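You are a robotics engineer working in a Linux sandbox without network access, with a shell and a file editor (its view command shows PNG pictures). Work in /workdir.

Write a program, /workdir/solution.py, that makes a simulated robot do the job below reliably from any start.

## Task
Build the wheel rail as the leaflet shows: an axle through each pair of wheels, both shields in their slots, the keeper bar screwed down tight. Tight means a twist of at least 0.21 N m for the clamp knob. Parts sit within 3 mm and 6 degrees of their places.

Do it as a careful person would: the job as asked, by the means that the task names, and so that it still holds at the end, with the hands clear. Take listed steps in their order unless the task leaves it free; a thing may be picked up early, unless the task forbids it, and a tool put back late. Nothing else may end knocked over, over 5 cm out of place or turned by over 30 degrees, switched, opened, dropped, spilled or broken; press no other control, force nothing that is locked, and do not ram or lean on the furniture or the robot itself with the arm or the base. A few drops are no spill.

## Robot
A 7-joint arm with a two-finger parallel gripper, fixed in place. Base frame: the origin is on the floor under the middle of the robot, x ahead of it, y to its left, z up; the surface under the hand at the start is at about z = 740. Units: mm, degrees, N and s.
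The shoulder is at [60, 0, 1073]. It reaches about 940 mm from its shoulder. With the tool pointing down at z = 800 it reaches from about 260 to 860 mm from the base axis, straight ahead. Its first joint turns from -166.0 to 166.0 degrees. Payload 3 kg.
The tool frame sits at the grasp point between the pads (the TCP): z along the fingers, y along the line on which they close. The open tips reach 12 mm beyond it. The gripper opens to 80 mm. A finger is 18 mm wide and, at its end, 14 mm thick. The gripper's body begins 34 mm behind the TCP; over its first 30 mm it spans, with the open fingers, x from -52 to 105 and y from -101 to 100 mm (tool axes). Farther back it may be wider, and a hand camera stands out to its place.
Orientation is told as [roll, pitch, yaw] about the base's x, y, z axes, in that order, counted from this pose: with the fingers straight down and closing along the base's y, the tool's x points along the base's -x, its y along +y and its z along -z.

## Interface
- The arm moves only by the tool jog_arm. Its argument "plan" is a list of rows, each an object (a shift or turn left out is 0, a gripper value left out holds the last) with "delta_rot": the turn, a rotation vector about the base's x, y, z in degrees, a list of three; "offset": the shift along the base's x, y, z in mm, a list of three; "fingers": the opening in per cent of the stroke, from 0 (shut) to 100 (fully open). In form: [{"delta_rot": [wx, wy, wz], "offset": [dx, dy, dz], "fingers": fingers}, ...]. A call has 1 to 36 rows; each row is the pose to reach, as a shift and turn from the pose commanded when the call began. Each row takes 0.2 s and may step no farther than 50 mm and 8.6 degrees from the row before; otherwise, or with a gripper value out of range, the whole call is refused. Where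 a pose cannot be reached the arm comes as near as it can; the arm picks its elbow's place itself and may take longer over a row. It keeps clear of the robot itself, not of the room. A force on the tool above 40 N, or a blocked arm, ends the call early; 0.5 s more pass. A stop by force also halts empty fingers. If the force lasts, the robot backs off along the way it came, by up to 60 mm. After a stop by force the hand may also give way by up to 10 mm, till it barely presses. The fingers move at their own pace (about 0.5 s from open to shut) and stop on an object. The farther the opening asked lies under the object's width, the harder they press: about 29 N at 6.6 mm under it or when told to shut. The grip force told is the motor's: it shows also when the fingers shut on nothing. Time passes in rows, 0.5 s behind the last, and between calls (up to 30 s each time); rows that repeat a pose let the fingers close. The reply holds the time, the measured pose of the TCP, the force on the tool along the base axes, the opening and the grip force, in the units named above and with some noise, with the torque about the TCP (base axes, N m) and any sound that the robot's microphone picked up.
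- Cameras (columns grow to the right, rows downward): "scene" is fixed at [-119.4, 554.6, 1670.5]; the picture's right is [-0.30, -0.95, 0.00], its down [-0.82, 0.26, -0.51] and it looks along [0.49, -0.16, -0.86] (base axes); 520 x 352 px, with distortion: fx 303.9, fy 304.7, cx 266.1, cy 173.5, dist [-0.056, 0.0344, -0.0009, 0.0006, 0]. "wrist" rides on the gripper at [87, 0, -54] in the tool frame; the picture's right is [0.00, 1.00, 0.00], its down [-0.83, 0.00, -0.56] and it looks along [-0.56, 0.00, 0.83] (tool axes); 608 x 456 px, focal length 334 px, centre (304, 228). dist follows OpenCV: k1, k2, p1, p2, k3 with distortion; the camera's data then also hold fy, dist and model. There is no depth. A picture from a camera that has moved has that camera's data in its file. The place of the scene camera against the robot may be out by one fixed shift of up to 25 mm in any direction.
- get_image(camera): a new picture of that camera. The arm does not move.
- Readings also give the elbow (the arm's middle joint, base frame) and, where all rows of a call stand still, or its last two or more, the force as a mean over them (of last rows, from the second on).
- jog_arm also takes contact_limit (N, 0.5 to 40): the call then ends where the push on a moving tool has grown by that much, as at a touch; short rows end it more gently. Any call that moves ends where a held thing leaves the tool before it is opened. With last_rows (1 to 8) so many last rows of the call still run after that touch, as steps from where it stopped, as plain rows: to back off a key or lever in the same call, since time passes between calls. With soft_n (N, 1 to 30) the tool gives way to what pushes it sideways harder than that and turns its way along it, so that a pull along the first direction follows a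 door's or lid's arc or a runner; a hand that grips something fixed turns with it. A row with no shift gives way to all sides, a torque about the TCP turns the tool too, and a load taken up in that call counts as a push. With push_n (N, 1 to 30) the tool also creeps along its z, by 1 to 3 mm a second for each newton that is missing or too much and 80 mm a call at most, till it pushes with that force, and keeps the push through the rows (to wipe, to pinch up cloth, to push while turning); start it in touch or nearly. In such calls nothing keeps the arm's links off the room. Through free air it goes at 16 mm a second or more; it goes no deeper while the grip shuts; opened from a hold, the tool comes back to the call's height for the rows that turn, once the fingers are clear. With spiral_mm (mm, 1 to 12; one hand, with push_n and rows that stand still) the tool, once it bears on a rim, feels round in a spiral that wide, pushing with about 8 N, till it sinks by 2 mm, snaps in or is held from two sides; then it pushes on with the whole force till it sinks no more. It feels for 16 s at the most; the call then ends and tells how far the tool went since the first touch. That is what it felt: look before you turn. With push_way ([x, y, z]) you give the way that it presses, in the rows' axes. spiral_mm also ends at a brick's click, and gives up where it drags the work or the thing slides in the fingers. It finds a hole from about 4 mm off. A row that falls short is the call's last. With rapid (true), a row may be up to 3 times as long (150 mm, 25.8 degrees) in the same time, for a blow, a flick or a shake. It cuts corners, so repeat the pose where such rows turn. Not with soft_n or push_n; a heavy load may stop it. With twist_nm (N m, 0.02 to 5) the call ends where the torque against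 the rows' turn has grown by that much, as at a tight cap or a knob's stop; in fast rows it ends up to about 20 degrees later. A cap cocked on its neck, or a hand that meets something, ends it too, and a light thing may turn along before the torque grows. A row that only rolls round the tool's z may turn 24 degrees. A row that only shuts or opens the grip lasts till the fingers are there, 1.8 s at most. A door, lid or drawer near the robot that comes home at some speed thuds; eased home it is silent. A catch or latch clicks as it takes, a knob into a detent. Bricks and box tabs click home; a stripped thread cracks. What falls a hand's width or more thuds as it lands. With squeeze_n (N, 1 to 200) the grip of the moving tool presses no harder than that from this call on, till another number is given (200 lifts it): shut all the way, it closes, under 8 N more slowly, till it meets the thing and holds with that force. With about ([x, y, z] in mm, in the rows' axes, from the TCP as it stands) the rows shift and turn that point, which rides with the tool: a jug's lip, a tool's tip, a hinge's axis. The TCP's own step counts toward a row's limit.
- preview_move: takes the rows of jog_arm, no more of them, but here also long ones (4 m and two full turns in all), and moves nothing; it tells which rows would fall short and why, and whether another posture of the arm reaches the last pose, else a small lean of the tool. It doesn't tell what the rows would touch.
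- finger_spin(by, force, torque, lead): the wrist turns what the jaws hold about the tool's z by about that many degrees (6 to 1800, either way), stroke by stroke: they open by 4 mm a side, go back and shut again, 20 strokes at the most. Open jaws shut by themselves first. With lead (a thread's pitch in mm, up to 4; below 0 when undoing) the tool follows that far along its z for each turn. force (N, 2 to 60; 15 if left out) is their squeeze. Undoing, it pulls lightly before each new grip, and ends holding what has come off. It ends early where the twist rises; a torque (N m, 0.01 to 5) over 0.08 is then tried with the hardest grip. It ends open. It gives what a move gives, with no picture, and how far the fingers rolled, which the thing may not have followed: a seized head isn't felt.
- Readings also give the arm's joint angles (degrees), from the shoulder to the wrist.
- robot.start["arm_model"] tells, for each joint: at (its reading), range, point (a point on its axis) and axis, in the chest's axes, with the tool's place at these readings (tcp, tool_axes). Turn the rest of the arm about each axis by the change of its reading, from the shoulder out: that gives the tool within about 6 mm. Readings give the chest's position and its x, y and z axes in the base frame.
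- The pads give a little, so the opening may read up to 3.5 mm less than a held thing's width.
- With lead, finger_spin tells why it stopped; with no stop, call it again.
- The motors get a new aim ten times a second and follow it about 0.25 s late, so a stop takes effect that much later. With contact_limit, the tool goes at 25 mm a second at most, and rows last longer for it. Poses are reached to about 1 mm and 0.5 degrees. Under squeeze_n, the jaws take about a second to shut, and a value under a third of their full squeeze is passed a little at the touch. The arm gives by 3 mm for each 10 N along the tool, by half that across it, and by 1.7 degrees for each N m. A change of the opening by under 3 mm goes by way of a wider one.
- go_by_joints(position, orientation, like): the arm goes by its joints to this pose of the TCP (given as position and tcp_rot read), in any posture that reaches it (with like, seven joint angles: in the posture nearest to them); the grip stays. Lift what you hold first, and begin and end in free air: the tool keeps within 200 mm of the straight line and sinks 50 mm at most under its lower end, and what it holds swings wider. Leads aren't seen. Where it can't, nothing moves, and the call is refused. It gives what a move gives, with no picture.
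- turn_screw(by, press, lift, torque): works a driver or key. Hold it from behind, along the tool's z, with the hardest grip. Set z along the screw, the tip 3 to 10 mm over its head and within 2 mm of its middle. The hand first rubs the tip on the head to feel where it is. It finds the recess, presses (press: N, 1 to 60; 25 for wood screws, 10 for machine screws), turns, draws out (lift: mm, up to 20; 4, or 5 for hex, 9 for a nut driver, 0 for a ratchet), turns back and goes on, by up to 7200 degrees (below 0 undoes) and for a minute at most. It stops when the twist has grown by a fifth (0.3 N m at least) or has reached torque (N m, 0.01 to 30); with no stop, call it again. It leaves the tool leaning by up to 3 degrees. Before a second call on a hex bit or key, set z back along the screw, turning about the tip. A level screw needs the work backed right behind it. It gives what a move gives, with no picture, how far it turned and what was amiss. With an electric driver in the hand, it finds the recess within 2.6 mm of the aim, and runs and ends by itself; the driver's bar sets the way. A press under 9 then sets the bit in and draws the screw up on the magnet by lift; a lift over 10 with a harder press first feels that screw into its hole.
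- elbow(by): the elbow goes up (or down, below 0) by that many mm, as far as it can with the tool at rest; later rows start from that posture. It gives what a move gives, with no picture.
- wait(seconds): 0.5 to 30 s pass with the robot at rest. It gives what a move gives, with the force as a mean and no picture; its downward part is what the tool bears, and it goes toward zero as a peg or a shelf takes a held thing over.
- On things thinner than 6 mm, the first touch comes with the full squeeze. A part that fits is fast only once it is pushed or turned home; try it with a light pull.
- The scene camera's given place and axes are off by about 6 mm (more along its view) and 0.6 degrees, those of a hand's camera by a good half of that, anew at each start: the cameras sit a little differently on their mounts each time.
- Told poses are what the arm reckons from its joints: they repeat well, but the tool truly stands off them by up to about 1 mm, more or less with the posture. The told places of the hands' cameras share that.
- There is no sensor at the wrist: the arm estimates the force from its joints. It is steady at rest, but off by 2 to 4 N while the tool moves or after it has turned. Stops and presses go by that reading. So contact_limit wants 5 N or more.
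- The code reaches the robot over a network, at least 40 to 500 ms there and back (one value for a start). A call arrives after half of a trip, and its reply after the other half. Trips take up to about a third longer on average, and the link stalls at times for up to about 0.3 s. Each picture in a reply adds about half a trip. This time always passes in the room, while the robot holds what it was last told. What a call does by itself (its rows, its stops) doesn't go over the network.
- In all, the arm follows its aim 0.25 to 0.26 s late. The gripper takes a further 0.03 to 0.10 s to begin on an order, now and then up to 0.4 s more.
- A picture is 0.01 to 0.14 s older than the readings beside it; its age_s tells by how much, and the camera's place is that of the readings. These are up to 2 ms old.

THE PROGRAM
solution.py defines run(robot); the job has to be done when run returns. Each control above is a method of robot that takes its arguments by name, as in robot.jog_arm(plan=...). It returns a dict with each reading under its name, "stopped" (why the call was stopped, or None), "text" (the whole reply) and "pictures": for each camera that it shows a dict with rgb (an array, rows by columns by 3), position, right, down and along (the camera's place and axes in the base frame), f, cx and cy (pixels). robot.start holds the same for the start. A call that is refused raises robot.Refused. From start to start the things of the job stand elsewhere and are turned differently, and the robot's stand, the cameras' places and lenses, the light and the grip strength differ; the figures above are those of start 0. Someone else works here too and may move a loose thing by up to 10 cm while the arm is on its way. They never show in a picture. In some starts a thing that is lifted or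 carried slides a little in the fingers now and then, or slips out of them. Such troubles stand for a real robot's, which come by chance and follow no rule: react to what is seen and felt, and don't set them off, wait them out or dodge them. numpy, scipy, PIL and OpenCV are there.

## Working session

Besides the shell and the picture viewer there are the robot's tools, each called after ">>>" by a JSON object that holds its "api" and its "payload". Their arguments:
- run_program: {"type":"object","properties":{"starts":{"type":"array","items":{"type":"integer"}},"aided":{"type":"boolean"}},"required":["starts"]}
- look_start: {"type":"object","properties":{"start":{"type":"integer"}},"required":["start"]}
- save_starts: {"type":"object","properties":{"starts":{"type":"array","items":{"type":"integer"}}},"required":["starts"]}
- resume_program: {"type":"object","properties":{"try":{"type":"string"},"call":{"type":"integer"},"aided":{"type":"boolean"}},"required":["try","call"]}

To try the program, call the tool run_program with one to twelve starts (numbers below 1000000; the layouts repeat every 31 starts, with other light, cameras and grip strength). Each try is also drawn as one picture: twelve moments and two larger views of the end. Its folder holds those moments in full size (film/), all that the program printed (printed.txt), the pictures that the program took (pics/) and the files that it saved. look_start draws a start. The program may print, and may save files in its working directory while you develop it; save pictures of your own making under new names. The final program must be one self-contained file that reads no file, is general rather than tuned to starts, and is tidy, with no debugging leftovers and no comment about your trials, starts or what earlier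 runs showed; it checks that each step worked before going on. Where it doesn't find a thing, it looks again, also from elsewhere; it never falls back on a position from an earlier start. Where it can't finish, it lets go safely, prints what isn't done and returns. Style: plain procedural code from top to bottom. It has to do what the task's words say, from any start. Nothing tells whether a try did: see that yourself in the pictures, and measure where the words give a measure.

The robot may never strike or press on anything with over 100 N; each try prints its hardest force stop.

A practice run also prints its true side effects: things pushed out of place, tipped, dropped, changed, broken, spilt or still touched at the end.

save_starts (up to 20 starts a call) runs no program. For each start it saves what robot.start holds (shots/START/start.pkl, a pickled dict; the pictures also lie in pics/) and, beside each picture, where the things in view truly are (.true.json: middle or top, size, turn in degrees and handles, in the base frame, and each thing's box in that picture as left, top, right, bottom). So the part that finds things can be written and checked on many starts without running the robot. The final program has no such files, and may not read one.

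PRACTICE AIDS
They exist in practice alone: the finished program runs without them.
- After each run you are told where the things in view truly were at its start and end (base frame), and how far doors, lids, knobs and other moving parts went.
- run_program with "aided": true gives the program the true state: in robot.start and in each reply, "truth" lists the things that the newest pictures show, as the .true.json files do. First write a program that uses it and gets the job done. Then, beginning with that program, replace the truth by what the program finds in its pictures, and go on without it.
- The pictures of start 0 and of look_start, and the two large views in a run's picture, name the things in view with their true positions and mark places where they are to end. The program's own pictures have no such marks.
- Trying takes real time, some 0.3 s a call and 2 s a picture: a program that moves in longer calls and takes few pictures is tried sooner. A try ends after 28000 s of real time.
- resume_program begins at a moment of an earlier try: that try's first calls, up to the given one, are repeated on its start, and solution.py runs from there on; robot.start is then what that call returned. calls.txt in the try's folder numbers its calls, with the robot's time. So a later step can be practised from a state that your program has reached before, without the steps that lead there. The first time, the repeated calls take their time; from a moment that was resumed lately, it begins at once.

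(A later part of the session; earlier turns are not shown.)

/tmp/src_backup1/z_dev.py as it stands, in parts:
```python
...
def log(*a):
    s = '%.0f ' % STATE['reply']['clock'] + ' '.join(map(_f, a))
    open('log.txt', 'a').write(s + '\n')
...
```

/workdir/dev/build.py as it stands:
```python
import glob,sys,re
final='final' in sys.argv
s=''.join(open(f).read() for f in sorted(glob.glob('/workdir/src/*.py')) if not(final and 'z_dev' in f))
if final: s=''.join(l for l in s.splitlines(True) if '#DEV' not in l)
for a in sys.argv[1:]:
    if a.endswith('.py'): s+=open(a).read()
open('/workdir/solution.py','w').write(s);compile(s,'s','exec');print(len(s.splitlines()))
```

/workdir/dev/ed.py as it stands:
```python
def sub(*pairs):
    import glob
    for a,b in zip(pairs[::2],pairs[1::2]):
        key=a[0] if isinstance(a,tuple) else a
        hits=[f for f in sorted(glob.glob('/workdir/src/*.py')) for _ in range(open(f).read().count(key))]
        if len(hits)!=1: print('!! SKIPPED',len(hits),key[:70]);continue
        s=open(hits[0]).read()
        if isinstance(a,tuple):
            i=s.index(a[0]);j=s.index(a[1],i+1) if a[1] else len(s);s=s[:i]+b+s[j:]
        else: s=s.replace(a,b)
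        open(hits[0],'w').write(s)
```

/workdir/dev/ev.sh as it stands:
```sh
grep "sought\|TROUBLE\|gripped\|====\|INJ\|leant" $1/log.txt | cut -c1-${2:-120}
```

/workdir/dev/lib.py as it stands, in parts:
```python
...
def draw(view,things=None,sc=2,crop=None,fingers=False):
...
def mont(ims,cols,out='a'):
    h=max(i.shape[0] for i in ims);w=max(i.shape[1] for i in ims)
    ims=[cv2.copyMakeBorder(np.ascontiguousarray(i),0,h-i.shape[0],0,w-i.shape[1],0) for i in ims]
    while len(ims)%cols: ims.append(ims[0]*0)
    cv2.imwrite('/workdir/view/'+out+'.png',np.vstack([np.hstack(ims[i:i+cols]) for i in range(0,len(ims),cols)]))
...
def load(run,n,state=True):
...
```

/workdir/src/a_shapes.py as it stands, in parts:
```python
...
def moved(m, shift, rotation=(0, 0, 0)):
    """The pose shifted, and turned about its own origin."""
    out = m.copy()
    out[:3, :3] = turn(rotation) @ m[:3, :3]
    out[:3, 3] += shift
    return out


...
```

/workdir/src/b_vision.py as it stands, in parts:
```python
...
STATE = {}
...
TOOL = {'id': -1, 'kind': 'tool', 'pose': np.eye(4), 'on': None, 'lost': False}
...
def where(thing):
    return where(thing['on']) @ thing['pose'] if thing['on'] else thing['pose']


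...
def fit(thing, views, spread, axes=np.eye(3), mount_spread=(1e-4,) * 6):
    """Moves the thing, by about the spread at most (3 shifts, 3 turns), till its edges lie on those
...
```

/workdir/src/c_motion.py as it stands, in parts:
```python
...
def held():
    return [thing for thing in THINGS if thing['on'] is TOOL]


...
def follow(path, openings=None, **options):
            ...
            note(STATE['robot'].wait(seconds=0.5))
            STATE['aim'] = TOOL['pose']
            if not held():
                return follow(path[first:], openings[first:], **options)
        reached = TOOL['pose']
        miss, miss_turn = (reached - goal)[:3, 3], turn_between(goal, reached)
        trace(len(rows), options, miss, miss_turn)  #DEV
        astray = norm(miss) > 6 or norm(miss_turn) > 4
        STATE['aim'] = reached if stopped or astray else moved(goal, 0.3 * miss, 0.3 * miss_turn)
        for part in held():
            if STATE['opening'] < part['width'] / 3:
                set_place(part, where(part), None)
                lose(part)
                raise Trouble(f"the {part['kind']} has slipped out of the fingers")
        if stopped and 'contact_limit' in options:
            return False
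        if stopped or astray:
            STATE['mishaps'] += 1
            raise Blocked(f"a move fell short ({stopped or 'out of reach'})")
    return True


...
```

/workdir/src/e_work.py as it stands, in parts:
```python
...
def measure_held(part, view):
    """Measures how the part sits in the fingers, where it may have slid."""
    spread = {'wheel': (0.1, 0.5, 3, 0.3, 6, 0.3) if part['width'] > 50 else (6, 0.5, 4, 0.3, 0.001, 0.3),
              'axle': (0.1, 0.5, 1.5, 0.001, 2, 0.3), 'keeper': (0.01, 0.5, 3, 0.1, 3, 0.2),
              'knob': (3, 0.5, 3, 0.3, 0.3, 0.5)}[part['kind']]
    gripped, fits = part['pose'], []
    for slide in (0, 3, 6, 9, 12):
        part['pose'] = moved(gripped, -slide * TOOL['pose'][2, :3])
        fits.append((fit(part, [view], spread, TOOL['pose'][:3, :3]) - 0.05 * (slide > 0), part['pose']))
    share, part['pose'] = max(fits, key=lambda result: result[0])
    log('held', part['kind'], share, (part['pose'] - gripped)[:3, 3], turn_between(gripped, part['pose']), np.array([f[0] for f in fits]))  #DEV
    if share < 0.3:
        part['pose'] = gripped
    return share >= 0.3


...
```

```bash
cd /workdir; for s in 2 11 12 14 17 18; do echo == $s; sh dev/ev.sh runs/024_start$s 100 | grep -v "no room\|slipped\|====" | head -22; done
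```

```text
== 2
46 gripped shield 3.20 [-0.02 -0.15 -0.06] [380.6 45.2 788.2 92.8 -0.00 0.00] True
47 INJECTED 4
116 sought shield True [425.4 360.4 754.8 60.7 -0.02 -40.4]
122 TROUBLE the hand cannot get at the shield [457.5 399.9 907.3 179.9 -26.2 -130.3] 79.90
133 gripped shield 3.20 [-0.23 0.25 0.72] [422.6 45.4 788.2 92.5 -0.00 -0.00] True
162 sought shield True [425.0 358.6 741.3 -88.2 -0.09 -40.4]
169 TROUBLE the hand cannot get at the shield [457.1 398.4 907.2 -180.0 -26.0 -130.6] 79.90
180 gripped keeper 15.80 [-0.33 0.23 0.33] [466.8 45.8 781.4 92.2 -0.33 -0.19] True
181 INJECTED 0
197 sought keeper False [386.0 333.9 745.1 0.00 -0.00 -42.0]
213 gripped keeper 15.80 [0.02 0.09 -0.28] [467.1 45.7 780.8 92.0 0.01 -0.06] True
242 gripped knob 24.80 [0.44 0.12 -0.12] [421.3 9.95 762.2 68.5 0.05 -0.07] True
244 INJECTED 0
256 sought knob True [476.9 72.8 740.1 -0.28 -1.63 18.1]
272 gripped knob 24.80 [-0.81 0.13 0.22] [422.6 9.91 762.2 68.5 -0.07 -1.89] True
304 gripped knob 24.80 [0.46 0.30 0.30] [499.4 9.01 760.2 58.6 0.03 -0.04] True
306 INJECTED 4
322 sought knob True [575.1 101.6 739.8 -1.69 -0.44 22.1]
339 gripped knob 24.80 [0.02 -0.15 -0.14] [524.5 11.2 762.3 69.9 -0.72 -1.55] True
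== 11
47 gripped shield 3.20 [0.07 0.27 0.05] [425.0 57.1 788.8 76.7 0.00 0.00] True
49 INJECTED 3
62 sought shield True [340.5 406.6 768.9 -20.6 0.29 -46.0]
70 TROUBLE the hand cannot get at the shield [382.2 442.8 905.6 -180.0 -26.0 -136.0] 80.00
80 gripped shield 3.20 [-0.09 0.71 0.35] [466.1 55.9 788.7 78.0 -0.00 0.00] True
110 sought shield True [339.4 407.5 768.0 20.5 0.02 133.9]
118 TROUBLE the hand cannot get at the shield [381.6 443.5 905.4 -180.0 -25.9 -136.0] 80.00
121 TROUBLE the hand cannot get at the keeper [394.2 452.4 905.8 -180.0 -25.9 -135.9] 80.00
134 gripped knob 24.60 [0.02 0.18 -0.20] [523.6 20.3 770.2 61.6 -0.04 -0.01] True
135 INJECTED 4
163 sought knob True [548.9 224.5 749.1 -0.74 0.31 30.5]
185 gripped knob 24.60 [0.28 -0.17 -0.13] [538.1 24.7 771.0 65.6 -0.65 0.30] True
211 gripped knob 0.00 [0.24 0.26 -0.27] [767.8 28.3 763.2 78.0 0.05 -0.03] True
212 TROUBLE the fingers did not get the knob [735.9 364.6 762.7 -179.8 0.00 -73.5] 39.10
232 sought knob True [778.9 432.3 741.1 -2.24 0.73 108.5]
252 gripped knob 24.60 [0.31 -0.12 0.00] [836.8 31.0 762.7 17.5 4.66 -18.9] True
253 INJECTED 2
265 sought knob True [778.6 433.0 740.6 -2.13 1.32 166.8]
280 gripped knob 24.60 [-0.04 -0.25 -0.00] [836.5 31.0 762.3 16.8 4.75 -19.1] True
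== 12
46 gripped shield 3.10 [-0.14 -0.09 0.29] [413.0 44.1 787.1 91.0 0.00 -0.00] True
47 INJECTED 6
72 sought shield True [488.4 432.3 745.6 79.2 -0.15 -47.9]
78 TROUBLE the hand cannot get at the shield [525.8 468.7 910.7 -179.8 -26.1 -137.8] 80.10
89 gripped shield 3.10 [-0.25 0.38 0.25] [454.8 44.1 787.1 90.9 0.00 -0.00] True
118 sought shield True [488.3 432.2 744.4 82.6 -0.20 -47.9]
124 TROUBLE the hand cannot get at the shield [526.1 468.6 910.5 179.9 -26.1 -137.8] 80.10
136 gripped keeper 15.90 [-0.34 -0.05 -0.05] [575.1 48.5 775.5 84.7 -0.45 0.09] True
137 INJECTED 3
161 sought keeper True [468.8 448.6 756.8 -102.6 0.66 130.9]
170 TROUBLE the hand cannot get at the keeper [507.6 483.7 910.7 -180.0 -26.0 -139.2] 80.10
185 gripped knob 24.70 [-0.14 -0.04 -0.16] [772.6 4.97 760.9 21.2 0.04 -0.11] True
186 INJECTED 2
197 sought knob True [832.1 67.4 739.0 -2.07 -0.87 27.4]
212 gripped knob 24.70 [-0.10 -0.11 -0.20] [774.4 5.03 760.9 21.6 -0.89 -1.67] True
238 gripped knob 24.70 [0.17 -0.28 0.13] [851.2 16.9 759.1 -25.0 -10.7 -22.9] True
239 INJECTED 1
250 sought knob True [833.7 245.8 765.7 162.8 9.34 -14.9]
266 gripped knob 24.70 [0.53 0.14 -0.24] [805.9 17.4 754.3 29.1 7.34 -12.9] False
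285 sought knob True [713.5 -44.1 751.8 -90.1 67.0 149.6]
302 gripped knob 24.20 [-0.37 -0.02 -0.06] [643.4 -5.71 764.7 -84.7 45.6 -19.4] True
317 TROUBLE a move fell short (out of reach) [648.9 377.5 811.7 -179.9 36.5 160.7] 23.90
== 14
46 gripped shield 3.20 [-0.35 0.35 -0.18] [415.9 41.8 788.7 91.6 -0.00 -0.00] True
48 INJECTED 8
62 sought shield True [565.5 490.8 747.2 -86.8 -0.23 132.2]
69 TROUBLE the hand cannot get at the shield [579.4 499.3 926.3 -179.9 -15.1 -137.8] 79.90
80 gripped shield 3.20 [-0.16 -0.13 -0.30] [457.9 41.9 788.7 91.5 -0.00 -0.00] True
110 sought shield True [566.0 492.0 743.6 89.7 -0.26 132.3]
116 TROUBLE the hand cannot get at the shield [580.2 500.7 926.1 -179.9 -15.1 -137.6] 79.90
129 gripped keeper 15.90 [-0.47 0.27 -0.03] [502.2 42.1 781.9 91.3 -0.15 -0.37] True
130 INJECTED 1
143 sought keeper False [432.8 336.2 745.6 0.00 -0.00 -46.7]
161 gripped keeper 15.90 [0.10 0.30 0.31] [502.1 42.1 781.7 91.3 -0.24 0.34] True
189 gripped knob 24.80 [0.71 0.14 0.26] [643.1 13.9 771.3 30.4 -0.01 -0.03] True
190 INJECTED 3
202 sought knob True [680.5 164.0 749.2 -0.07 -0.31 -12.8]
218 gripped knob 24.80 [-0.30 0.35 0.19] [641.7 14.8 771.0 32.3 -0.16 -0.58] True
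245 gripped knob 24.80 [0.20 -0.06 0.77] [794.5 6.33 762.5 43.4 6.91 -7.41] True
246 INJECTED 1
262 sought knob True [850.3 87.8 740.8 -1.89 -0.79 49.0]
278 gripped knob 24.80 [-0.38 0.02 -0.53] [794.5 6.37 762.8 42.7 -0.40 -2.18] True
306 TROUBLE the knob does not go onto its stud [626.6 300.9 806.4 -179.7 0.00 -17.9] 24.80
309 TROUBLE a move fell short (out of reach) [428.0 325.6 874.2 180.0 0.10 -46.8] 24.80
== 17
48 gripped shield 3.10 [-0.15 0.13 -0.02] [400.9 48.8 788.7 83.9 0.00 -0.00] True
49 INJECTED 2
108 TROUBLE the shield is nowhere to be seen [-1.30 425.2 1100.6 171.9 -19.9 -80.5] 80.00
133 gripped shield 3.10 [-0.04 -0.16 0.48] [442.6 48.3 788.7 84.4 -0.00 -0.00] True
207 TROUBLE the shield is nowhere to be seen [-1.20 425.8 1100.2 171.7 -20.0 -80.4] 79.80
232 gripped keeper 15.80 [0.08 -0.40 0.18] [486.7 47.8 781.5 84.9 -0.19 0.34] True
234 INJECTED 6
247 sought keeper True [484.2 480.2 785.7 -60.9 0.70 -58.3]
255 TROUBLE the hand cannot get at the keeper [529.8 508.1 908.2 179.9 -26.1 -148.3] 79.80
268 gripped knob 24.80 [0.15 -0.10 -0.18] [522.6 12.8 761.2 46.7 0.02 -0.08] True
270 INJECTED 9
285 sought knob True [458.3 290.0 746.0 -1.16 0.22 47.5]
303 gripped knob 24.80 [-0.09 0.47 -0.63] [492.6 36.1 767.7 71.7 -0.77 -1.10] True
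324 gripped knob 24.80 [0.08 0.14 0.15] [475.7 47.7 768.1 24.8 0.01 0.02] True
347 gripped knob 24.60 [0.57 0.21 -0.15] [476.2 47.7 768.6 25.5 0.00 -0.04] True
370 gripped knob 24.80 [0.10 -0.11 -0.28] [476.1 47.7 768.1 25.1 -0.03 0.01] True
392 gripped knob 24.80 [0.19 -0.16 0.03] [476.7 47.7 767.4 24.6 -0.01 -0.00] True
415 gripped knob 24.80 [0.72 0.09 0.33] [476.7 47.7 767.8 24.3 0.01 -0.00] True
417 INJECTED 1
430 sought knob False [380.2 352.7 745.6 -0.00 -0.00 -47.3]
446 gripped knob 24.80 [0.53 0.08 0.32] [475.3 47.8 767.6 25.3 -0.06 -0.01] True
468 gripped knob 24.80 [0.35 0.26 -0.10] [476.4 47.7 767.9 26.2 -0.02 0.01] True
== 18
57 gripped shield 3.40 [0.80 -0.09 -0.14] [422.9 54.2 787.6 84.9 0.00 -0.00] True
59 INJECTED 6
260 TROUBLE the shield is nowhere to be seen [369.9 604.3 920.0 -179.7 -25.9 -117.5] 80.00
280 gripped shield 3.40 [0.07 0.36 0.06] [464.6 54.0 787.6 85.1 0.00 -0.00] True
494 TROUBLE the shield is nowhere to be seen [371.3 605.6 919.8 180.0 -26.1 -117.3] 80.00
515 gripped keeper 15.90 [0.26 0.43 0.46] [508.7 53.5 780.7 85.6 -0.21 -0.09] True
517 INJECTED 6
535 sought keeper True [474.7 539.5 797.1 90.9 -0.05 149.3]
543 TROUBLE the hand cannot get at the keeper [482.6 561.5 922.9 179.9 -15.0 -120.8] 80.00
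560 gripped knob 24.90 [0.52 -0.28 -0.59] [663.8 11.1 760.4 74.4 -0.01 0.00] True
562 INJECTED 9
598 sought knob True [534.9 276.9 766.0 178.4 10.1 -47.8]
622 gripped knob 25.10 [0.23 -0.20 0.19] [548.4 30.8 755.6 -78.7 -24.9 -2.90] False
648 sought knob True [668.0 29.9 752.8 90.3 -5.68 -52.6]
672 gripped knob 0.00 [-0.49 0.05 0.43] [590.3 1.35 765.6 186.2 29.0 -40.7] True
673 TROUBLE the fingers did not get the knob [650.2 13.7 766.3 -149.8 -42.0 -4.30] 39.00
703 sought knob True [698.3 -56.0 753.0 91.5 -5.57 -57.6]
734 gripped knob 25.30 [-0.07 0.14 1.26] [623.8 -6.10 764.6 51.4 12.5 -36.4] False
761 sought knob True [665.2 32.4 740.2 -0.02 -1.44 -15.3]
779 gripped knob 25.10 [0.15 0.59 0.32] [605.6 3.07 761.9 41.0 -0.47 -0.90] True
808 gripped knob 24.90 [0.36 0.03 -0.12] [498.7 53.5 765.2 25.5 -0.02 -0.01] True
835 gripped knob 24.90 [0.01 -0.20 -0.27] [498.6 53.5 766.8 26.1 0.02 0.02] True
```

```bash
cd /workdir; cat > dev/slips.py <<'E'
import glob,os,re,sys
for r in sorted(glob.glob('runs/0*')):
    if not os.path.exists(r+'/log.txt') or r[5:8]<(sys.argv[1:] or ['0'])[0]: continue
    L=open(r+'/log.txt').read().split('\n')
    for i,l in enumerate(L):
        if 'slipped' in l and not any('INJECTED' in x for x in L[i-3:i]):
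            g=max(k for k in range(i) if 'gripped' in L[k])
            P=[re.search(r'\[[^\]]*\]',x)[0] for x in L[g:i] if '    . ' in x]
            s=[x for x in L[i:] if 'sought' in x or 'TROUBLE' in x][1:2]
            print(r[5:],L[g].split()[0],L[g].split()[2],l.split()[0],len(P),P[0],P[-1],'->',s and s[0][:80])
        m=re.search(r'held (\w+) (\S+) \[(\S+) (\S+) (\S+)\] \[(.*?)\]',l)
        if m and (abs(float(m[5]))>2.5 or abs(float(m[3]))>2.5) : print('   slide',r[5:],l[:75])
E
python dev/slips.py
```

```text
013_start9 42 wheel 43 1 [531.8 238.3 820.7] [531.8 238.3 820.7] -> []
   slide 014_start0 464 held shield 0.90 [-0.00 0.19 -2.77] [0.00 0.70 0.05]
   slide 014_start13 239 held axle 0.43 [-3.17 -0.06 -0.08] [0.00 0.82 -0.02]
   slide 014_start9 251 held axle 0.69 [-3.48 -0.01 -0.10] [0.00 0.95 -0.02]
014_start9 354 shield 355 1 [480.6 -32.2 809.7] [480.6 -32.2 809.7] -> 418 TROUBLE the shield is not where it should be [744.5 -17.9 936.0 -179.9 -26.0
   slide 016_start1 346 held shield 0.59 [-0.00 0.39 -4.12] [0.03 0.75 0.04]
   slide 016_start20 293 held axle 0.68 [-2.82 -0.09 -0.07] [-0.00 0.74 -0.01]
   slide 016_start28 296 held axle 0.63 [-2.61 -0.12 -0.05] [0.00 -0.04 -0.02]
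016_start7 180 wheel 182 1 [75.2 766.5 819.0] [75.2 766.5 819.0] -> []
019_start1 64 wheel 68 2 [15.7 562.6 820.5] [207.3 573.3 881.8] -> 70 TROUBLE the wheel is not where it should be [10.9 563.2 882.9 180.0 -0.20 -32
   slide 019_start13 353 held axle 0.47 [3.42 0.37 9.61] [0.00 -0.69 0.07] [0.27 0.32 0.24 0.47]
   slide 019_start13 372 held axle 0.54 [1.02 -0.19 2.91] [0.00 -0.17 -0.04] [0.48 0.54 0.35 0.2
   slide 019_start13 409 held axle 0.50 [0.78 -0.41 8.75] [-0.00 -0.77 -0.04] [0.46 0.44 0.33 0.
   slide 019_start28 340 held axle 0.73 [-2.62 0.01 -0.20] [-0.00 0.39 -0.03] [0.73 0.47 0.32 0.
   slide 019_start28 474 held keeper 0.23 [-0.00 0.49 -2.94] [0.01 1.86 0.09] [0.23 0.22 0.21 0.
   slide 019_start3 89 held wheel 0.91 [0.62 0.01 3.84] [0.01 0.00 -0.00] [0.91 0.86 0.88 0.88]
   slide 019_start3 444 held knob 0.51 [-2.10 -0.01 4.34] [-0.00 0.04 0.00] [0.44 0.51 0.49 0.0
019_start6 123 wheel 126 2 [214.7 671.9 820.7] [317.6 624.9 882.0] -> 287 TROUBLE the axle has slipped out of the fingers [672.7 185.0 883.3 -179.9 0.
019_start6 284 axle 287 2 [697.2 140.0 786.2] [672.7 185.0 883.3] -> 289 TROUBLE a move fell short (out of reach) [698.3 133.4 881.2 179.9 -0.20 -129
   slide 021_start10 256 held wheel 1.00 [-3.94 -0.06 3.44] [0.01 -1.13 0.02] [1.00 0.95 0.95 0.
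   slide 021_start12 130 held wheel 1.00 [-3.48 0.19 2.13] [0.00 0.97 0.00] [1.00 0.95 0.95 0.37
   slide 022_start10 230 held wheel 0.78 [0.57 -0.19 -3.04] [-0.03 -0.25 0.01] [0.78 0.61 0.46 0
   slide 022_start10 520 held wheel 1.00 [-4.06 -0.00 0.16] [0.00 0.75 0.00] [1.00 0.95 0.65 0.2
   slide 022_start10 646 held wheel 1.00 [-3.50 -0.14 2.44] [-0.00 0.26 -0.00] [1.00 0.95 0.66 0
   slide 022_start10 882 held wheel 0.76 [0.15 -0.19 -2.99] [-0.08 -0.30 0.02] [0.76 0.59 0.50 0
   slide 022_start10 942 held wheel 0.71 [-0.10 -0.11 -2.54] [0.13 -0.60 -0.03] [0.71 0.66 0.49 
   slide 022_start12 119 held wheel 1.00 [-4.47 0.27 2.49] [0.00 1.85 0.01] [1.00 0.95 0.75 0.25
   slide 022_start12 146 held wheel 0.90 [0.33 0.07 3.05] [0.01 0.00 0.01] [0.90 0.86 0.84 0.85 
   slide 022_start12 503 held wheel 0.85 [0.76 0.03 3.74] [0.02 0.00 -0.02] [0.83 0.85 0.78 0.78
   slide 022_start16 154 held wheel 0.77 [-2.58 0.25 -0.76] [0.00 -0.74 0.00] [0.77 0.70 0.71 0.
   slide 022_start16 284 held wheel 1.00 [-4.41 0.41 1.97] [0.00 1.42 0.00] [1.00 0.95 0.70 0.20
   slide 022_start16 314 held wheel 0.89 [0.65 0.26 4.73] [0.03 0.00 0.03] [0.89 0.84 0.84 0.83 
   slide 022_start16 430 held wheel 0.95 [-2.71 0.42 5.28] [0.00 1.25 0.00] [0.70 0.95 0.95 0.57
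   slide 022_start2 347 held wheel 1.00 [-3.37 0.24 1.76] [-0.00 1.39 0.01] [1.00 0.95 0.77 0.3
023_start11 366 axle 403 24 [682.4 159.7 786.6] [492.1 399.3 880.3] -> 410 sought axle True [447.2 420.5 752.8 0.00 8.93 -132.1]
023_start22 407 axle 412 2 [670.1 176.5 786.5] [467.2 299.6 882.5] -> 424 sought axle True [467.6 284.1 751.0 -0.00 9.51 -138.0]
023_start22 575 axle 582 2 [671.7 178.7 786.0] [467.8 299.7 882.0] -> 658 TROUBLE a place to look at is out of reach [143.4 783.6 948.6 179.9 -0.30 -9
   slide 023_start24 72 held wheel 0.81 [0.24 0.05 12.8] [0.02 -0.00 -0.01] [0.38 0.43 0.61 0.81
023_start24 235 axle 241 2 [531.0 257.1 786.4] [501.1 331.2 882.5] -> 260 sought axle False [531.2 257.7 766.0 -0.00 0.00 60.2]
   slide 023_start24 485 held axle 0.53 [-0.07 0.02 11.2] [0.00 0.58 0.01] [0.42 0.32 0.47 0.51 
   slide 023_start24 510 held axle 0.60 [0.01 -0.32 10.4] [-0.00 -1.16 -0.03] [0.52 0.48 0.48 0.
   slide 024_start12 308 held knob 0.32 [4.18 0.10 3.80] [0.01 -0.01 0.00] [0.28 0.32 0.27 0.16 
   slide 024_start14 284 held knob 0.40 [-3.17 -0.00 1.78] [-0.00 0.05 0.00] [0.32 0.40 0.33 0.2
024_start18 903 knob 910 2 [357.4 401.1 787.4] [356.6 401.2 882.4] -> 1017 TROUBLE the knob is nowhere to be seen [-18.1 423.2 1100.0 171.9 -19.8 -78.
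```

```bash
cd /workdir; awk '$1>=262 && $1<=330' runs/024_start14/log.txt | grep -v "fallen\|pic" | cut -c1-175 | tail -42; echo; awk '$1>=300 && $1<=325' runs/024_start12/log.txt | grep -v "fallen\|pic" | cut -c1-175
```

```text
270 measure knob 0.82 1.00 [0.08 -0.01 0.05 0.08 -0.35 -0.12]
273     . 9  [848.5 88.0 881.7] [-0.19 -0.10 -0.30] [0.26 -0.09 0.09] [0.8, 0.6, -0.7] 0.07 39.20 0.00 [2, 59, 8, 55, -8, 64, -39] 
273 measure knob 0.79 1.00 [0.24 0.02 -0.02 0.04 -0.19 0.21]
275     . 5  [849.0 88.3 784.8] [0.24 0.14 -0.03] [0.10 0.01 -0.12] [0.4, 1.6, -0.5] 0.05 39.20 0.10 [2, 69, 7, 51, -8, 57, -39] 
276     . 6 {'contact_limit': 9} [849.4 87.8 762.3] [-0.21 -0.30 -0.54] [0.10 0.01 -0.12] [-0.4, -1.3, 1.2] 0.05 39.20 0.00 [2, 72, 7, 48, -8, 57, -39] 
278     . 2 {'squeeze_n': 200} [849.4 87.8 762.3] [-0.15 -0.21 -0.38] [0.07 0.01 0.42] [0.0, -1.6, 0.7] 0.05 24.80 28.90 [2, 72, 7, 48, -8, 57, -40] 
278 gripped knob 24.80 [-0.38 0.02 -0.53] [794.5 6.37 762.8 42.7 -0.40 -2.18] True
279     . 4  [849.5 88.0 783.2] [-0.00 0.05 0.63] [0.05 0.00 0.29] [-1.5, 0.3, -0.9] -0.11 24.80 29.30 [2, 69, 7, 50, -8, 58, -40] 
284     . 21  [623.3 302.3 881.8] [0.51 0.27 -0.20] [-0.04 -0.09 0.06] [2.0, 1.0, 1.7] 0.03 24.80 28.20 [-1, 34, 33, 106, -24, 47, -118] 
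284 held knob 0.40 [-3.17 -0.00 1.78] [-0.00 0.05 0.00] [0.32 0.40 0.33 0.29 0.38]
284 measure frame 0.72 0.67 [-0.43 -1.31 -0.00 -0.00 0.00 0.04]
286     . 4  [624.6 300.8 810.8] [-0.04 0.24 -0.30] [-0.06 -0.14 0.02] [0.9, 2.3, 3.7] -0.05 24.80 29.30 [1, 41, 28, 105, -29, 40, -115] 
286 entry [-0.12 -0.22 -7.90 -0.01 0.15 -0.02]
287     . 3 {'contact_limit': 7} [624.8 300.6 807.1] [0.16 0.04 5.20] [-0.06 -0.14 0.02] [0.1, -1.5, 0.3] -0.02 24.80 28.90 [1, 42, 28, 104, -29, 40, -115] ["stopped in row 3:
287 lowered 0.00 4.20
292     . 25 {'contact_limit': 14} [624.8 301.2 807.1] [-1.04 0.64 4.00] [0.07 -0.08 0.02] [-1.0, 0.5, 7.1] 0.00 24.80 29.20 [1, 42, 28, 104, -29, 40, -115] 
293     . 1 {'contact_limit': 7} [625.1 301.2 807.0] [0.46 0.64 5.10] [0.07 -0.08 0.12] [-3.7, -0.6, 13.0] 0.00 24.80 28.90 [1, 42, 28, 104, -29, 40, -115] 
293 lowered 1.20 4.10
299     . 25 {'contact_limit': 14} [626.8 301.7 806.8] [0.16 1.14 3.80] [0.00 0.05 0.12] [-6.3, -0.5, 14.8] 0.07 24.80 29.20 [1, 42, 28, 104, -29, 40, -115] 
300     . 1 {'contact_limit': 7} [626.8 301.7 806.8] [2.16 1.14 4.90] [0.20 -0.33 0.02] [-1.8, -0.1, 17.6] 0.00 24.80 29.20 [1, 42, 28, 104, -29, 40, -115] 
300 lowered 2 3.90
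305     . 25 {'contact_limit': 14} [626.3 300.9 806.5] [-1.34 0.34 3.70] [0.16 0.21 0.12] [-6.7, -0.2, 19.2] 0.06 24.80 29.20 [0, 42, 28, 104, -29, 41, -116] 
306     . 1 {'contact_limit': 7} [626.6 300.9 806.4] [1.96 0.34 4.50] [0.26 -0.14 0.12] [-1.3, -1.3, 20.6] -0.01 24.80 29.00 [1, 42, 28, 104, -29, 40, -115] 
306 lowered 3 3.50
306 TROUBLE the knob does not go onto its stud [626.6 300.9 806.4 -179.7 0.00 -17.9] 24.80
309     . 10  [428.0 325.6 874.2] [-0.19 -0.96 -7.80] [0.03 0.03 -0.13] [0.5, -1.9, -1.1] -0.08 24.80 28.80 [2, 13, 37, 138, -14, 31, -81] 
309 TROUBLE a move fell short (out of reach) [428.0 325.6 874.2 180.0 0.10 -46.8] 24.80
311     . 8  [624.6 300.2 881.7] [-0.04 -0.36 -0.30] [-0.09 0.40 0.02] [0.7, 0.5, -0.5] -0.06 24.80 29.00 [-2, 34, 33, 105, -24, 47, -118] 
311 held knob 0.52 [0.97 -0.08 -0.97] [-0.01 0.01 -0.02] [0.52 0.46 0.29 0.37 0.29]
311 measure frame 0.72 0.67 [0.41 0.43 -0.00 -0.00 0.00 0.00]
313     . 4  [623.7 300.8 810.1] [-0.59 0.04 -0.03] [0.08 0.01 0.14] [0.4, -0.5, 1.2] -0.02 24.80 29.20 [0, 41, 29, 105, -29, 40, -115] 
313 entry [-0.59 0.15 -8.17 0.07 -0.03 -0.14]
314     . 3 {'contact_limit': 7} [623.8 300.8 806.3] [-0.49 0.04 5.37] [0.02 0.14 0.14] [-1.0, -2.1, 0.3] 0.08 24.80 29.50 [0, 42, 28, 104, -29, 40, -115] ["stopped in row 3: 
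314 lowered 0.00 4.37
320     . 25 {'contact_limit': 14} [623.3 301.3 800.6] [-2.19 0.54 -1.70] [-0.17 -0.12 -0.26] [-6.5, 1.3, -1.4] -0.06 24.80 29.20 [1, 42, 28, 104, -30, 40, -114] 
321     . 1 {'contact_limit': 7} [623.3 301.3 800.6] [-0.99 0.54 -0.33] [-0.17 -0.12 -0.16] [-5.1, 1.6, -1.3] 0.02 24.80 29.40 [1, 42, 28, 104, -30, 40, -114] 
321 lowered 1.20 -1.33
323     . 8  [622.9 301.0 800.6] [0.89 1.74 -0.23] [-0.12 0.02 0.09] [1.6, 2.7, -1.6] -0.04 24.80 28.70 [11, 39, 17, 105, -18, 37, -61] 
324     . 3  [623.4 299.0 800.7] [1.13 -0.78 -0.06] [-0.09 0.01 -0.04] [0.8, -1.3, -0.4] 0.01 36.70 0.20 [11, 39, 17, 105, -18, 37, -62] 
325     . 2  [621.9 300.8 801.7] [0.05 -0.85 0.20] [-0.10 -0.01 0.02] [1.5, -1.9, -0.6] -0.07 36.70 0.00 [11, 39, 17, 106, -18, 37, -61] 
325 ==== DONE 16 knob
328     . 7  [622.7 301.2 960.6] [0.83 -0.20 0.60] [0.03 0.01 -0.09] [-0.5, -0.3, -0.3] -0.03 36.70 0.10 [7, 23, 23, 105, -11, 53, -66] 

301     . 6 {'contact_limit': 9} [700.2 -63.7 764.9] [-0.01 0.30 0.22] [0.18 0.09 0.10] [-0.7, -1.9, 5.0] 0.04 39.00 0.10 [-16, 45, 2, 103, 75, 48, 13] 
302     . 2 {'squeeze_n': 200} [700.0 -64.4 765.5] [-0.21 -0.49 0.75] [0.12 0.06 -0.03] [-1.7, -3.8, 3.3] 0.08 24.20 40.90 [-16, 45, 2, 103, 75, 48, 13] 
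302 gripped knob 24.20 [-0.37 -0.02 -0.06] [643.4 -5.71 764.7 -84.7 45.6 -19.4] True
303     . 4  [700.8 -64.1 784.5] [0.65 -0.04 -0.47] [0.18 0.06 0.08] [0.5, -0.9, -0.9] 0.14 24.20 41.30 [-16, 42, 2, 104, 74, 48, 15] 
308     . 19  [647.8 376.3 882.0] [-0.34 0.34 0.00] [0.24 -0.28 -0.08] [-2.4, -2.8, -0.8] 0.31 24.20 41.20 [77, 45, -45, 108, -6, 20, 71] 
308 held knob 0.32 [4.18 0.10 3.80] [0.01 -0.01 0.00] [0.28 0.32 0.27 0.16 0.17]
308 measure frame 0.82 1.00 [-1.05 0.08 -0.00 -0.00 0.00 -0.16]
309     . 4  [648.3 375.6 814.2] [0.09 -0.44 -0.06] [0.27 -0.19 -0.03] [-1.9, -1.8, 0.7] 0.08 24.20 40.20 [74, 52, -41, 105, -4, 15, 74] 
309 entry [-4.97 -0.38 -6.45 -0.23 -0.09 0.21]
310     . 3 {'contact_limit': 7} [648.1 375.8 812.9] [-0.11 -0.24 7.84] [0.27 -0.19 -0.03] [0.1, -0.2, 1.3] 0.16 24.20 41.10 [74, 53, -41, 105, -4, 15, 74] ["stopped in row 2:
310 lowered 0.00 6.84
316     . 25 {'contact_limit': 14} [648.7 377.3 812.0] [-0.71 1.26 4.24] [-0.38 -0.07 -0.01] [-3.2, -2.1, 9.0] -0.03 24.20 41.40 [74, 53, -41, 104, -4, 16, 74] 
317     . 2 {'contact_limit': 7} [648.9 377.5 811.7] [0.69 1.46 6.64] [-0.25 -0.43 0.07] [-1.8, -0.1, 15.3] 0.00 23.90 40.40 [74, 53, -41, 105, -4, 15, 74] 
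317 TROUBLE a move fell short (out of reach) [648.9 377.5 811.7 -179.9 36.5 160.7] 23.90
319     . 6  [648.3 375.6 941.8] [-0.60 -1.90 -8.20] [-0.06 0.55 0.02] [1.0, -0.6, -0.7] -0.03 23.90 40.80 [79, 38, -48, 108, -8, 26, 69] 
319 TROUBLE a move fell short (out of reach) [648.3 375.6 941.8 -179.6 36.0 160.9] 23.90
320     . 2  [648.7 375.8 949.9] [0.40 0.20 -0.10] [0.08 -0.03 0.06] [0.8, 0.1, -0.2] -0.05 23.90 41.30 [79, 37, -48, 108, -8, 26, 69] 
321 straightened [79.8, 37.8, -48.6, 108.0, -8.9, 26.7, 69.0] [64.4, 30.9, -31.6, 106.4, -29.8, 30.6, 82.3]
324     . 9  [403.4 349.8 881.5] [-0.11 0.22 -0.50] [-0.22 -0.22 0.42] [2.1, -0.3, -0.8] -0.10 23.90 41.00 [114, 25, -59, 135, -21, 40, 118] 
324 held knob 0.44 [-0.56 0.15 0.23] [-0.00 -0.00 0.03] [0.44 0.41 0.13 0.22 0.23]
324 measure shield tray 0.89 1.00 [1.82 0.44 0.00 0.00 -0.00 -0.22]
325     . 5  [404.6 348.8 779.1] [-0.17 -0.00 -0.68] [-0.01 -0.15 -0.03] [2.4, 0.5, -1.1] -0.17 23.90 40.50 [113, 49, -53, 133, 9, 28, 103] 
325 entry [-4.21 -0.12 -6.00 -0.06 -0.11 0.08]
```

```bash
cd /workdir; grep -h -A9 "held knob" runs/01[4-9]*/log.txt runs/024_start{2,11,14}/log.txt | grep "held knob\|lowered" | cut -c1-90 | awk '/held/{printf "\n%s",$0;next}{printf " | %s %s",$3,$4}' ; cat > /tmp/v.py <<'E'
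exec(open('dev/lib.py').read())
import re
ims=[]
for run in ['024_start14','024_start2','024_start11','019_start3']:
    n=0
    for l in open(f'runs/{run}/log.txt'):
        m=re.search(r'pic (\d+)',l)
        if m: n=int(m[1])
        if 'held knob' in l:
            v=load(run,n); ims.append(draw(v,held(),sc=2.5,crop=(210,30,400,210)))
mont(ims[:9],3)
E
python /tmp/v.py
```

```text
466 held knob 0.61 [-0.68 -0.08 0.84] [0.01 1.46 0.01] | 0.00 -0.63
639 held knob 0.58 [-0.16 -0.06 -0.94] [-0.01 2.20 0.03] | 0.00 -0.18
480 held knob 0.63 [-1.07 -0.15 -0.63] [0.01 1.31 -0.00] | 0.00 5.40 | 1.20 -0.70
513 held knob 0.58 [-0.58 -0.16 -0.80] [-0.01 2.14 -0.00] | 0.00 -0.46
479 held knob 0.60 [-0.89 0.03 -0.26] [-0.00 1.56 0.02] | 0.00 -0.62
503 held knob 0.60 [-0.40 -0.04 0.59] [-0.02 1.67 0.01] | 0.00 -0.39
441 held knob 0.62 [-0.37 -0.03 1.55] [-0.02 2.07 0.01] | 0.00 5.03 | 1.20 -0.47
470 held knob 0.59 [-0.52 -0.00 -0.67] [-0.01 2.45 0.04] | 0.00 -0.55
560 held knob 0.49 [-1.82 0.01 0.97] [0.01 1.23 0.01] | 0.00 5.38 | 1.20 5.18
603 held knob 0.49 [0.70 -0.04 -0.84] [0.01 1.18 -0.01] | 0.00 -0.14
454 held knob 0.66 [-0.58 -0.03 -1.01] [-0.01 1.82 -0.00] | 0.00 -0.34
483 held knob 0.76 [-0.01 0.00 -0.25] [0.01 1.20 -0.03] | 0.00 -0.47
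443 held knob 0.56 [-1.73 0.04 0.34] [0.02 0.53 -0.02] | 0.00 5.06 | 1.20 -0.94
502 held knob 0.62 [-0.64 -0.15 -0.82] [-0.02 2.25 -0.03] | 0.00 -0.45
530 held knob 0.58 [-0.65 -0.04 -1.15] [0.00 1.65 -0.01] | 0.00 -0.30
428 held knob 0.61 [-1.14 0.00 0.86] [-0.02 1.91 0.02] | 0.00 -0.41
452 held knob 0.65 [-0.15 -0.09 -0.91] [-0.00 2.44 -0.00] | 0.00 -0.57
556 held knob 0.47 [-1.36 0.03 -0.69] [0.00 0.03 -0.00] [0.47 0.39 0.19 0.16] | 0.00 5.31 | 1.20 4.81
610 held knob 0.47 [-0.87 -0.04 -0.26] [0.01 0.05 -0.01] [0.47 0.35 0.27 0.25] | 0.00 -0.35
582 held knob 0.50 [-1.60 -0.07 -0.26] [0.01 0.00 0.01] [0.50 0.47 0.17 0.20] | 0.00 5.67 | 1.20 -0.53
618 held knob 0.42 [-2.30 0.11 -0.53] [0.02 0.02 -0.01] [0.42 0.37 0.27 0.28] | 0.00 5.07 | 1.20 -1.03
432 held knob 0.52 [-1.80 0.07 0.66] [0.01 0.03 -0.00] [0.52 0.48 0.23 0.24] | 0.00 5.15 | 1.20 -0.45
463 held knob 0.45 [-0.65 0.01 -0.41] [0.01 0.03 -0.03] [0.45 0.35 0.29 0.29] | 0.00 -0.44
444 held knob 0.51 [-2.10 -0.01 4.34] [-0.00 0.04 0.00] [0.44 0.51 0.49 0.01] | 0.00 -0.47
470 held knob 0.49 [-0.36 0.04 -0.05] [0.00 -0.02 -0.00] [0.49 0.47 0.24 0.23] | 0.00 -0.34
461 held knob 0.51 [-1.19 0.05 0.08] [0.02 0.05 -0.00] [0.51 0.46 0.41 0.38] | 0.00 -0.48
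492 held knob 0.60 [0.94 0.13 0.44] [-0.01 -0.00 0.08] [0.60 0.52 0.55 0.31] | 0.00 6.55 | 1.20 6.55
278 held knob 0.52 [0.08 0.09 0.44] [0.00 0.05 0.04] [0.52 0.45 0.45 0.28 0.31] | 0.00 5.63 | 1.20 -0.47
344 held knob 0.49 [-2.02 0.08 1.07] [0.01 0.06 0.02] [0.49 0.45 0.33 0.33 0.36] | 0.00 4.19 | 1.20 -1.11
190 held knob 0.60 [-0.58 0.17 0.29] [0.02 0.00 -0.01] [0.60 0.55 0.46 0.19 0.30] | 0.00 -0.21
286 held knob 0.50 [-0.84 0.09 0.29] [-0.01 0.06 0.02] [0.50 0.44 0.18 0.26 0.29] | 0.00 6.43 | 1.20 0.03
225 held knob 0.55 [-1.04 0.08 0.29] [0.01 0.05 0.01] [0.55 0.50 0.27 0.26 0.28] | 0.00 -0.36
284 held knob 0.40 [-3.17 -0.00 1.78] [-0.00 0.05 0.00] [0.32 0.40 0.33 0.29 0.38] | 0.00 4.20 | 1.20 4.10
311 held knob 0.52 [0.97 -0.08 -0.97] [-0.01 0.01 -0.02] [0.52 0.46 0.29 0.37 0.29] | 0.00 4.37 | 1.20 -1.33
```

View /workdir/view/a.png

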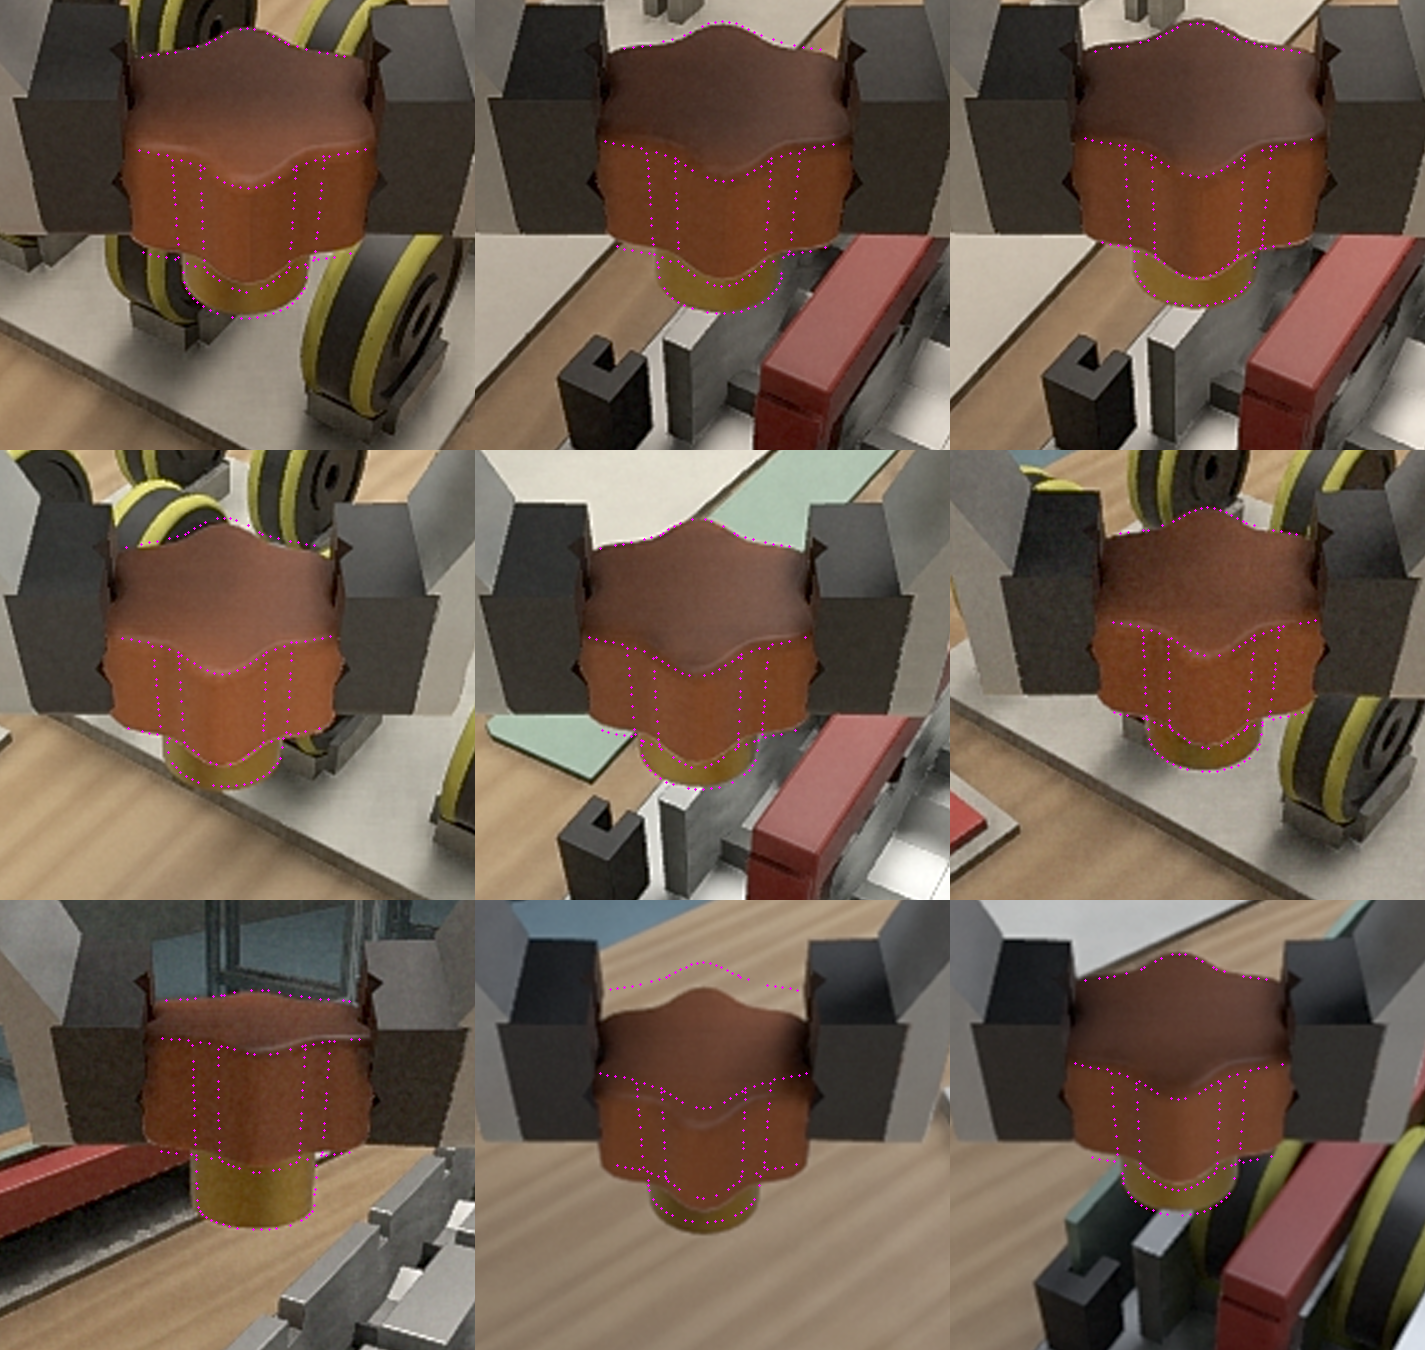

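```bash
cd /workdir; cat > /tmp/e.py <<'E'
exec(open('dev/ed.py').read())
sub("""              'knob': (3, 0.5, 3, 0.3, 0.3, 0.5)}[part['kind']]
""","""              'knob': (0.05, 0.3, 2, 0.1, 0.1, 0.5)}[part['kind']]
    axes = where(part if part['kind'] == 'knob' else TOOL)[:3, :3]
""",
"fit(part, [view], spread, TOOL['pose'][:3, :3]) - 0.05","fit(part, [view], spread, axes) - 0.05",
"""        STATE['aim'] = reached if stopped or astray else moved(goal, 0.3 * miss, 0.3 * miss_turn)
""","""        drift = 0 if 'contact_limit' in options else 0.3
        STATE['aim'] = reached if stopped or astray and drift else moved(goal, drift * miss, drift * miss_turn)
""",
"""        if stopped and 'contact_limit' in options:
            return False
        if stopped or astray:
""","""        if stopped or astray:
            if 'contact_limit' in options:
                return False
""")
E
python /tmp/e.py; grep -h "    \. " runs/02[2-4]*/log.txt | grep -o "\['.*\|\[\".*" | sed 's/[0-9.-]\+/N/g' | sort | uniq -c | sort -rn | cut -c1-330 | head -20
```

```text
    117 ["stopped in row N: the force on the tool changed by as much as was asked; the commanded pose now lies on the row's line, as far along as the tool got"]
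     97 ['stops so far: N, the hardest at N N']
      9 ['stops so far: N, the hardest at N N', "stopped in row N: the force on the tool changed by as much as was asked; the commanded pose now lies on the row's line, as far along as the tool got"]
      2 ['stops so far: N, the hardest at N N', 'stopped in row N: the force on the tool passed its limit at N N (the readings are from after the stop); the commanded pose is now the measured one']
```

```bash
cd /workdir; python dev/build.py
```

```text
1673
```

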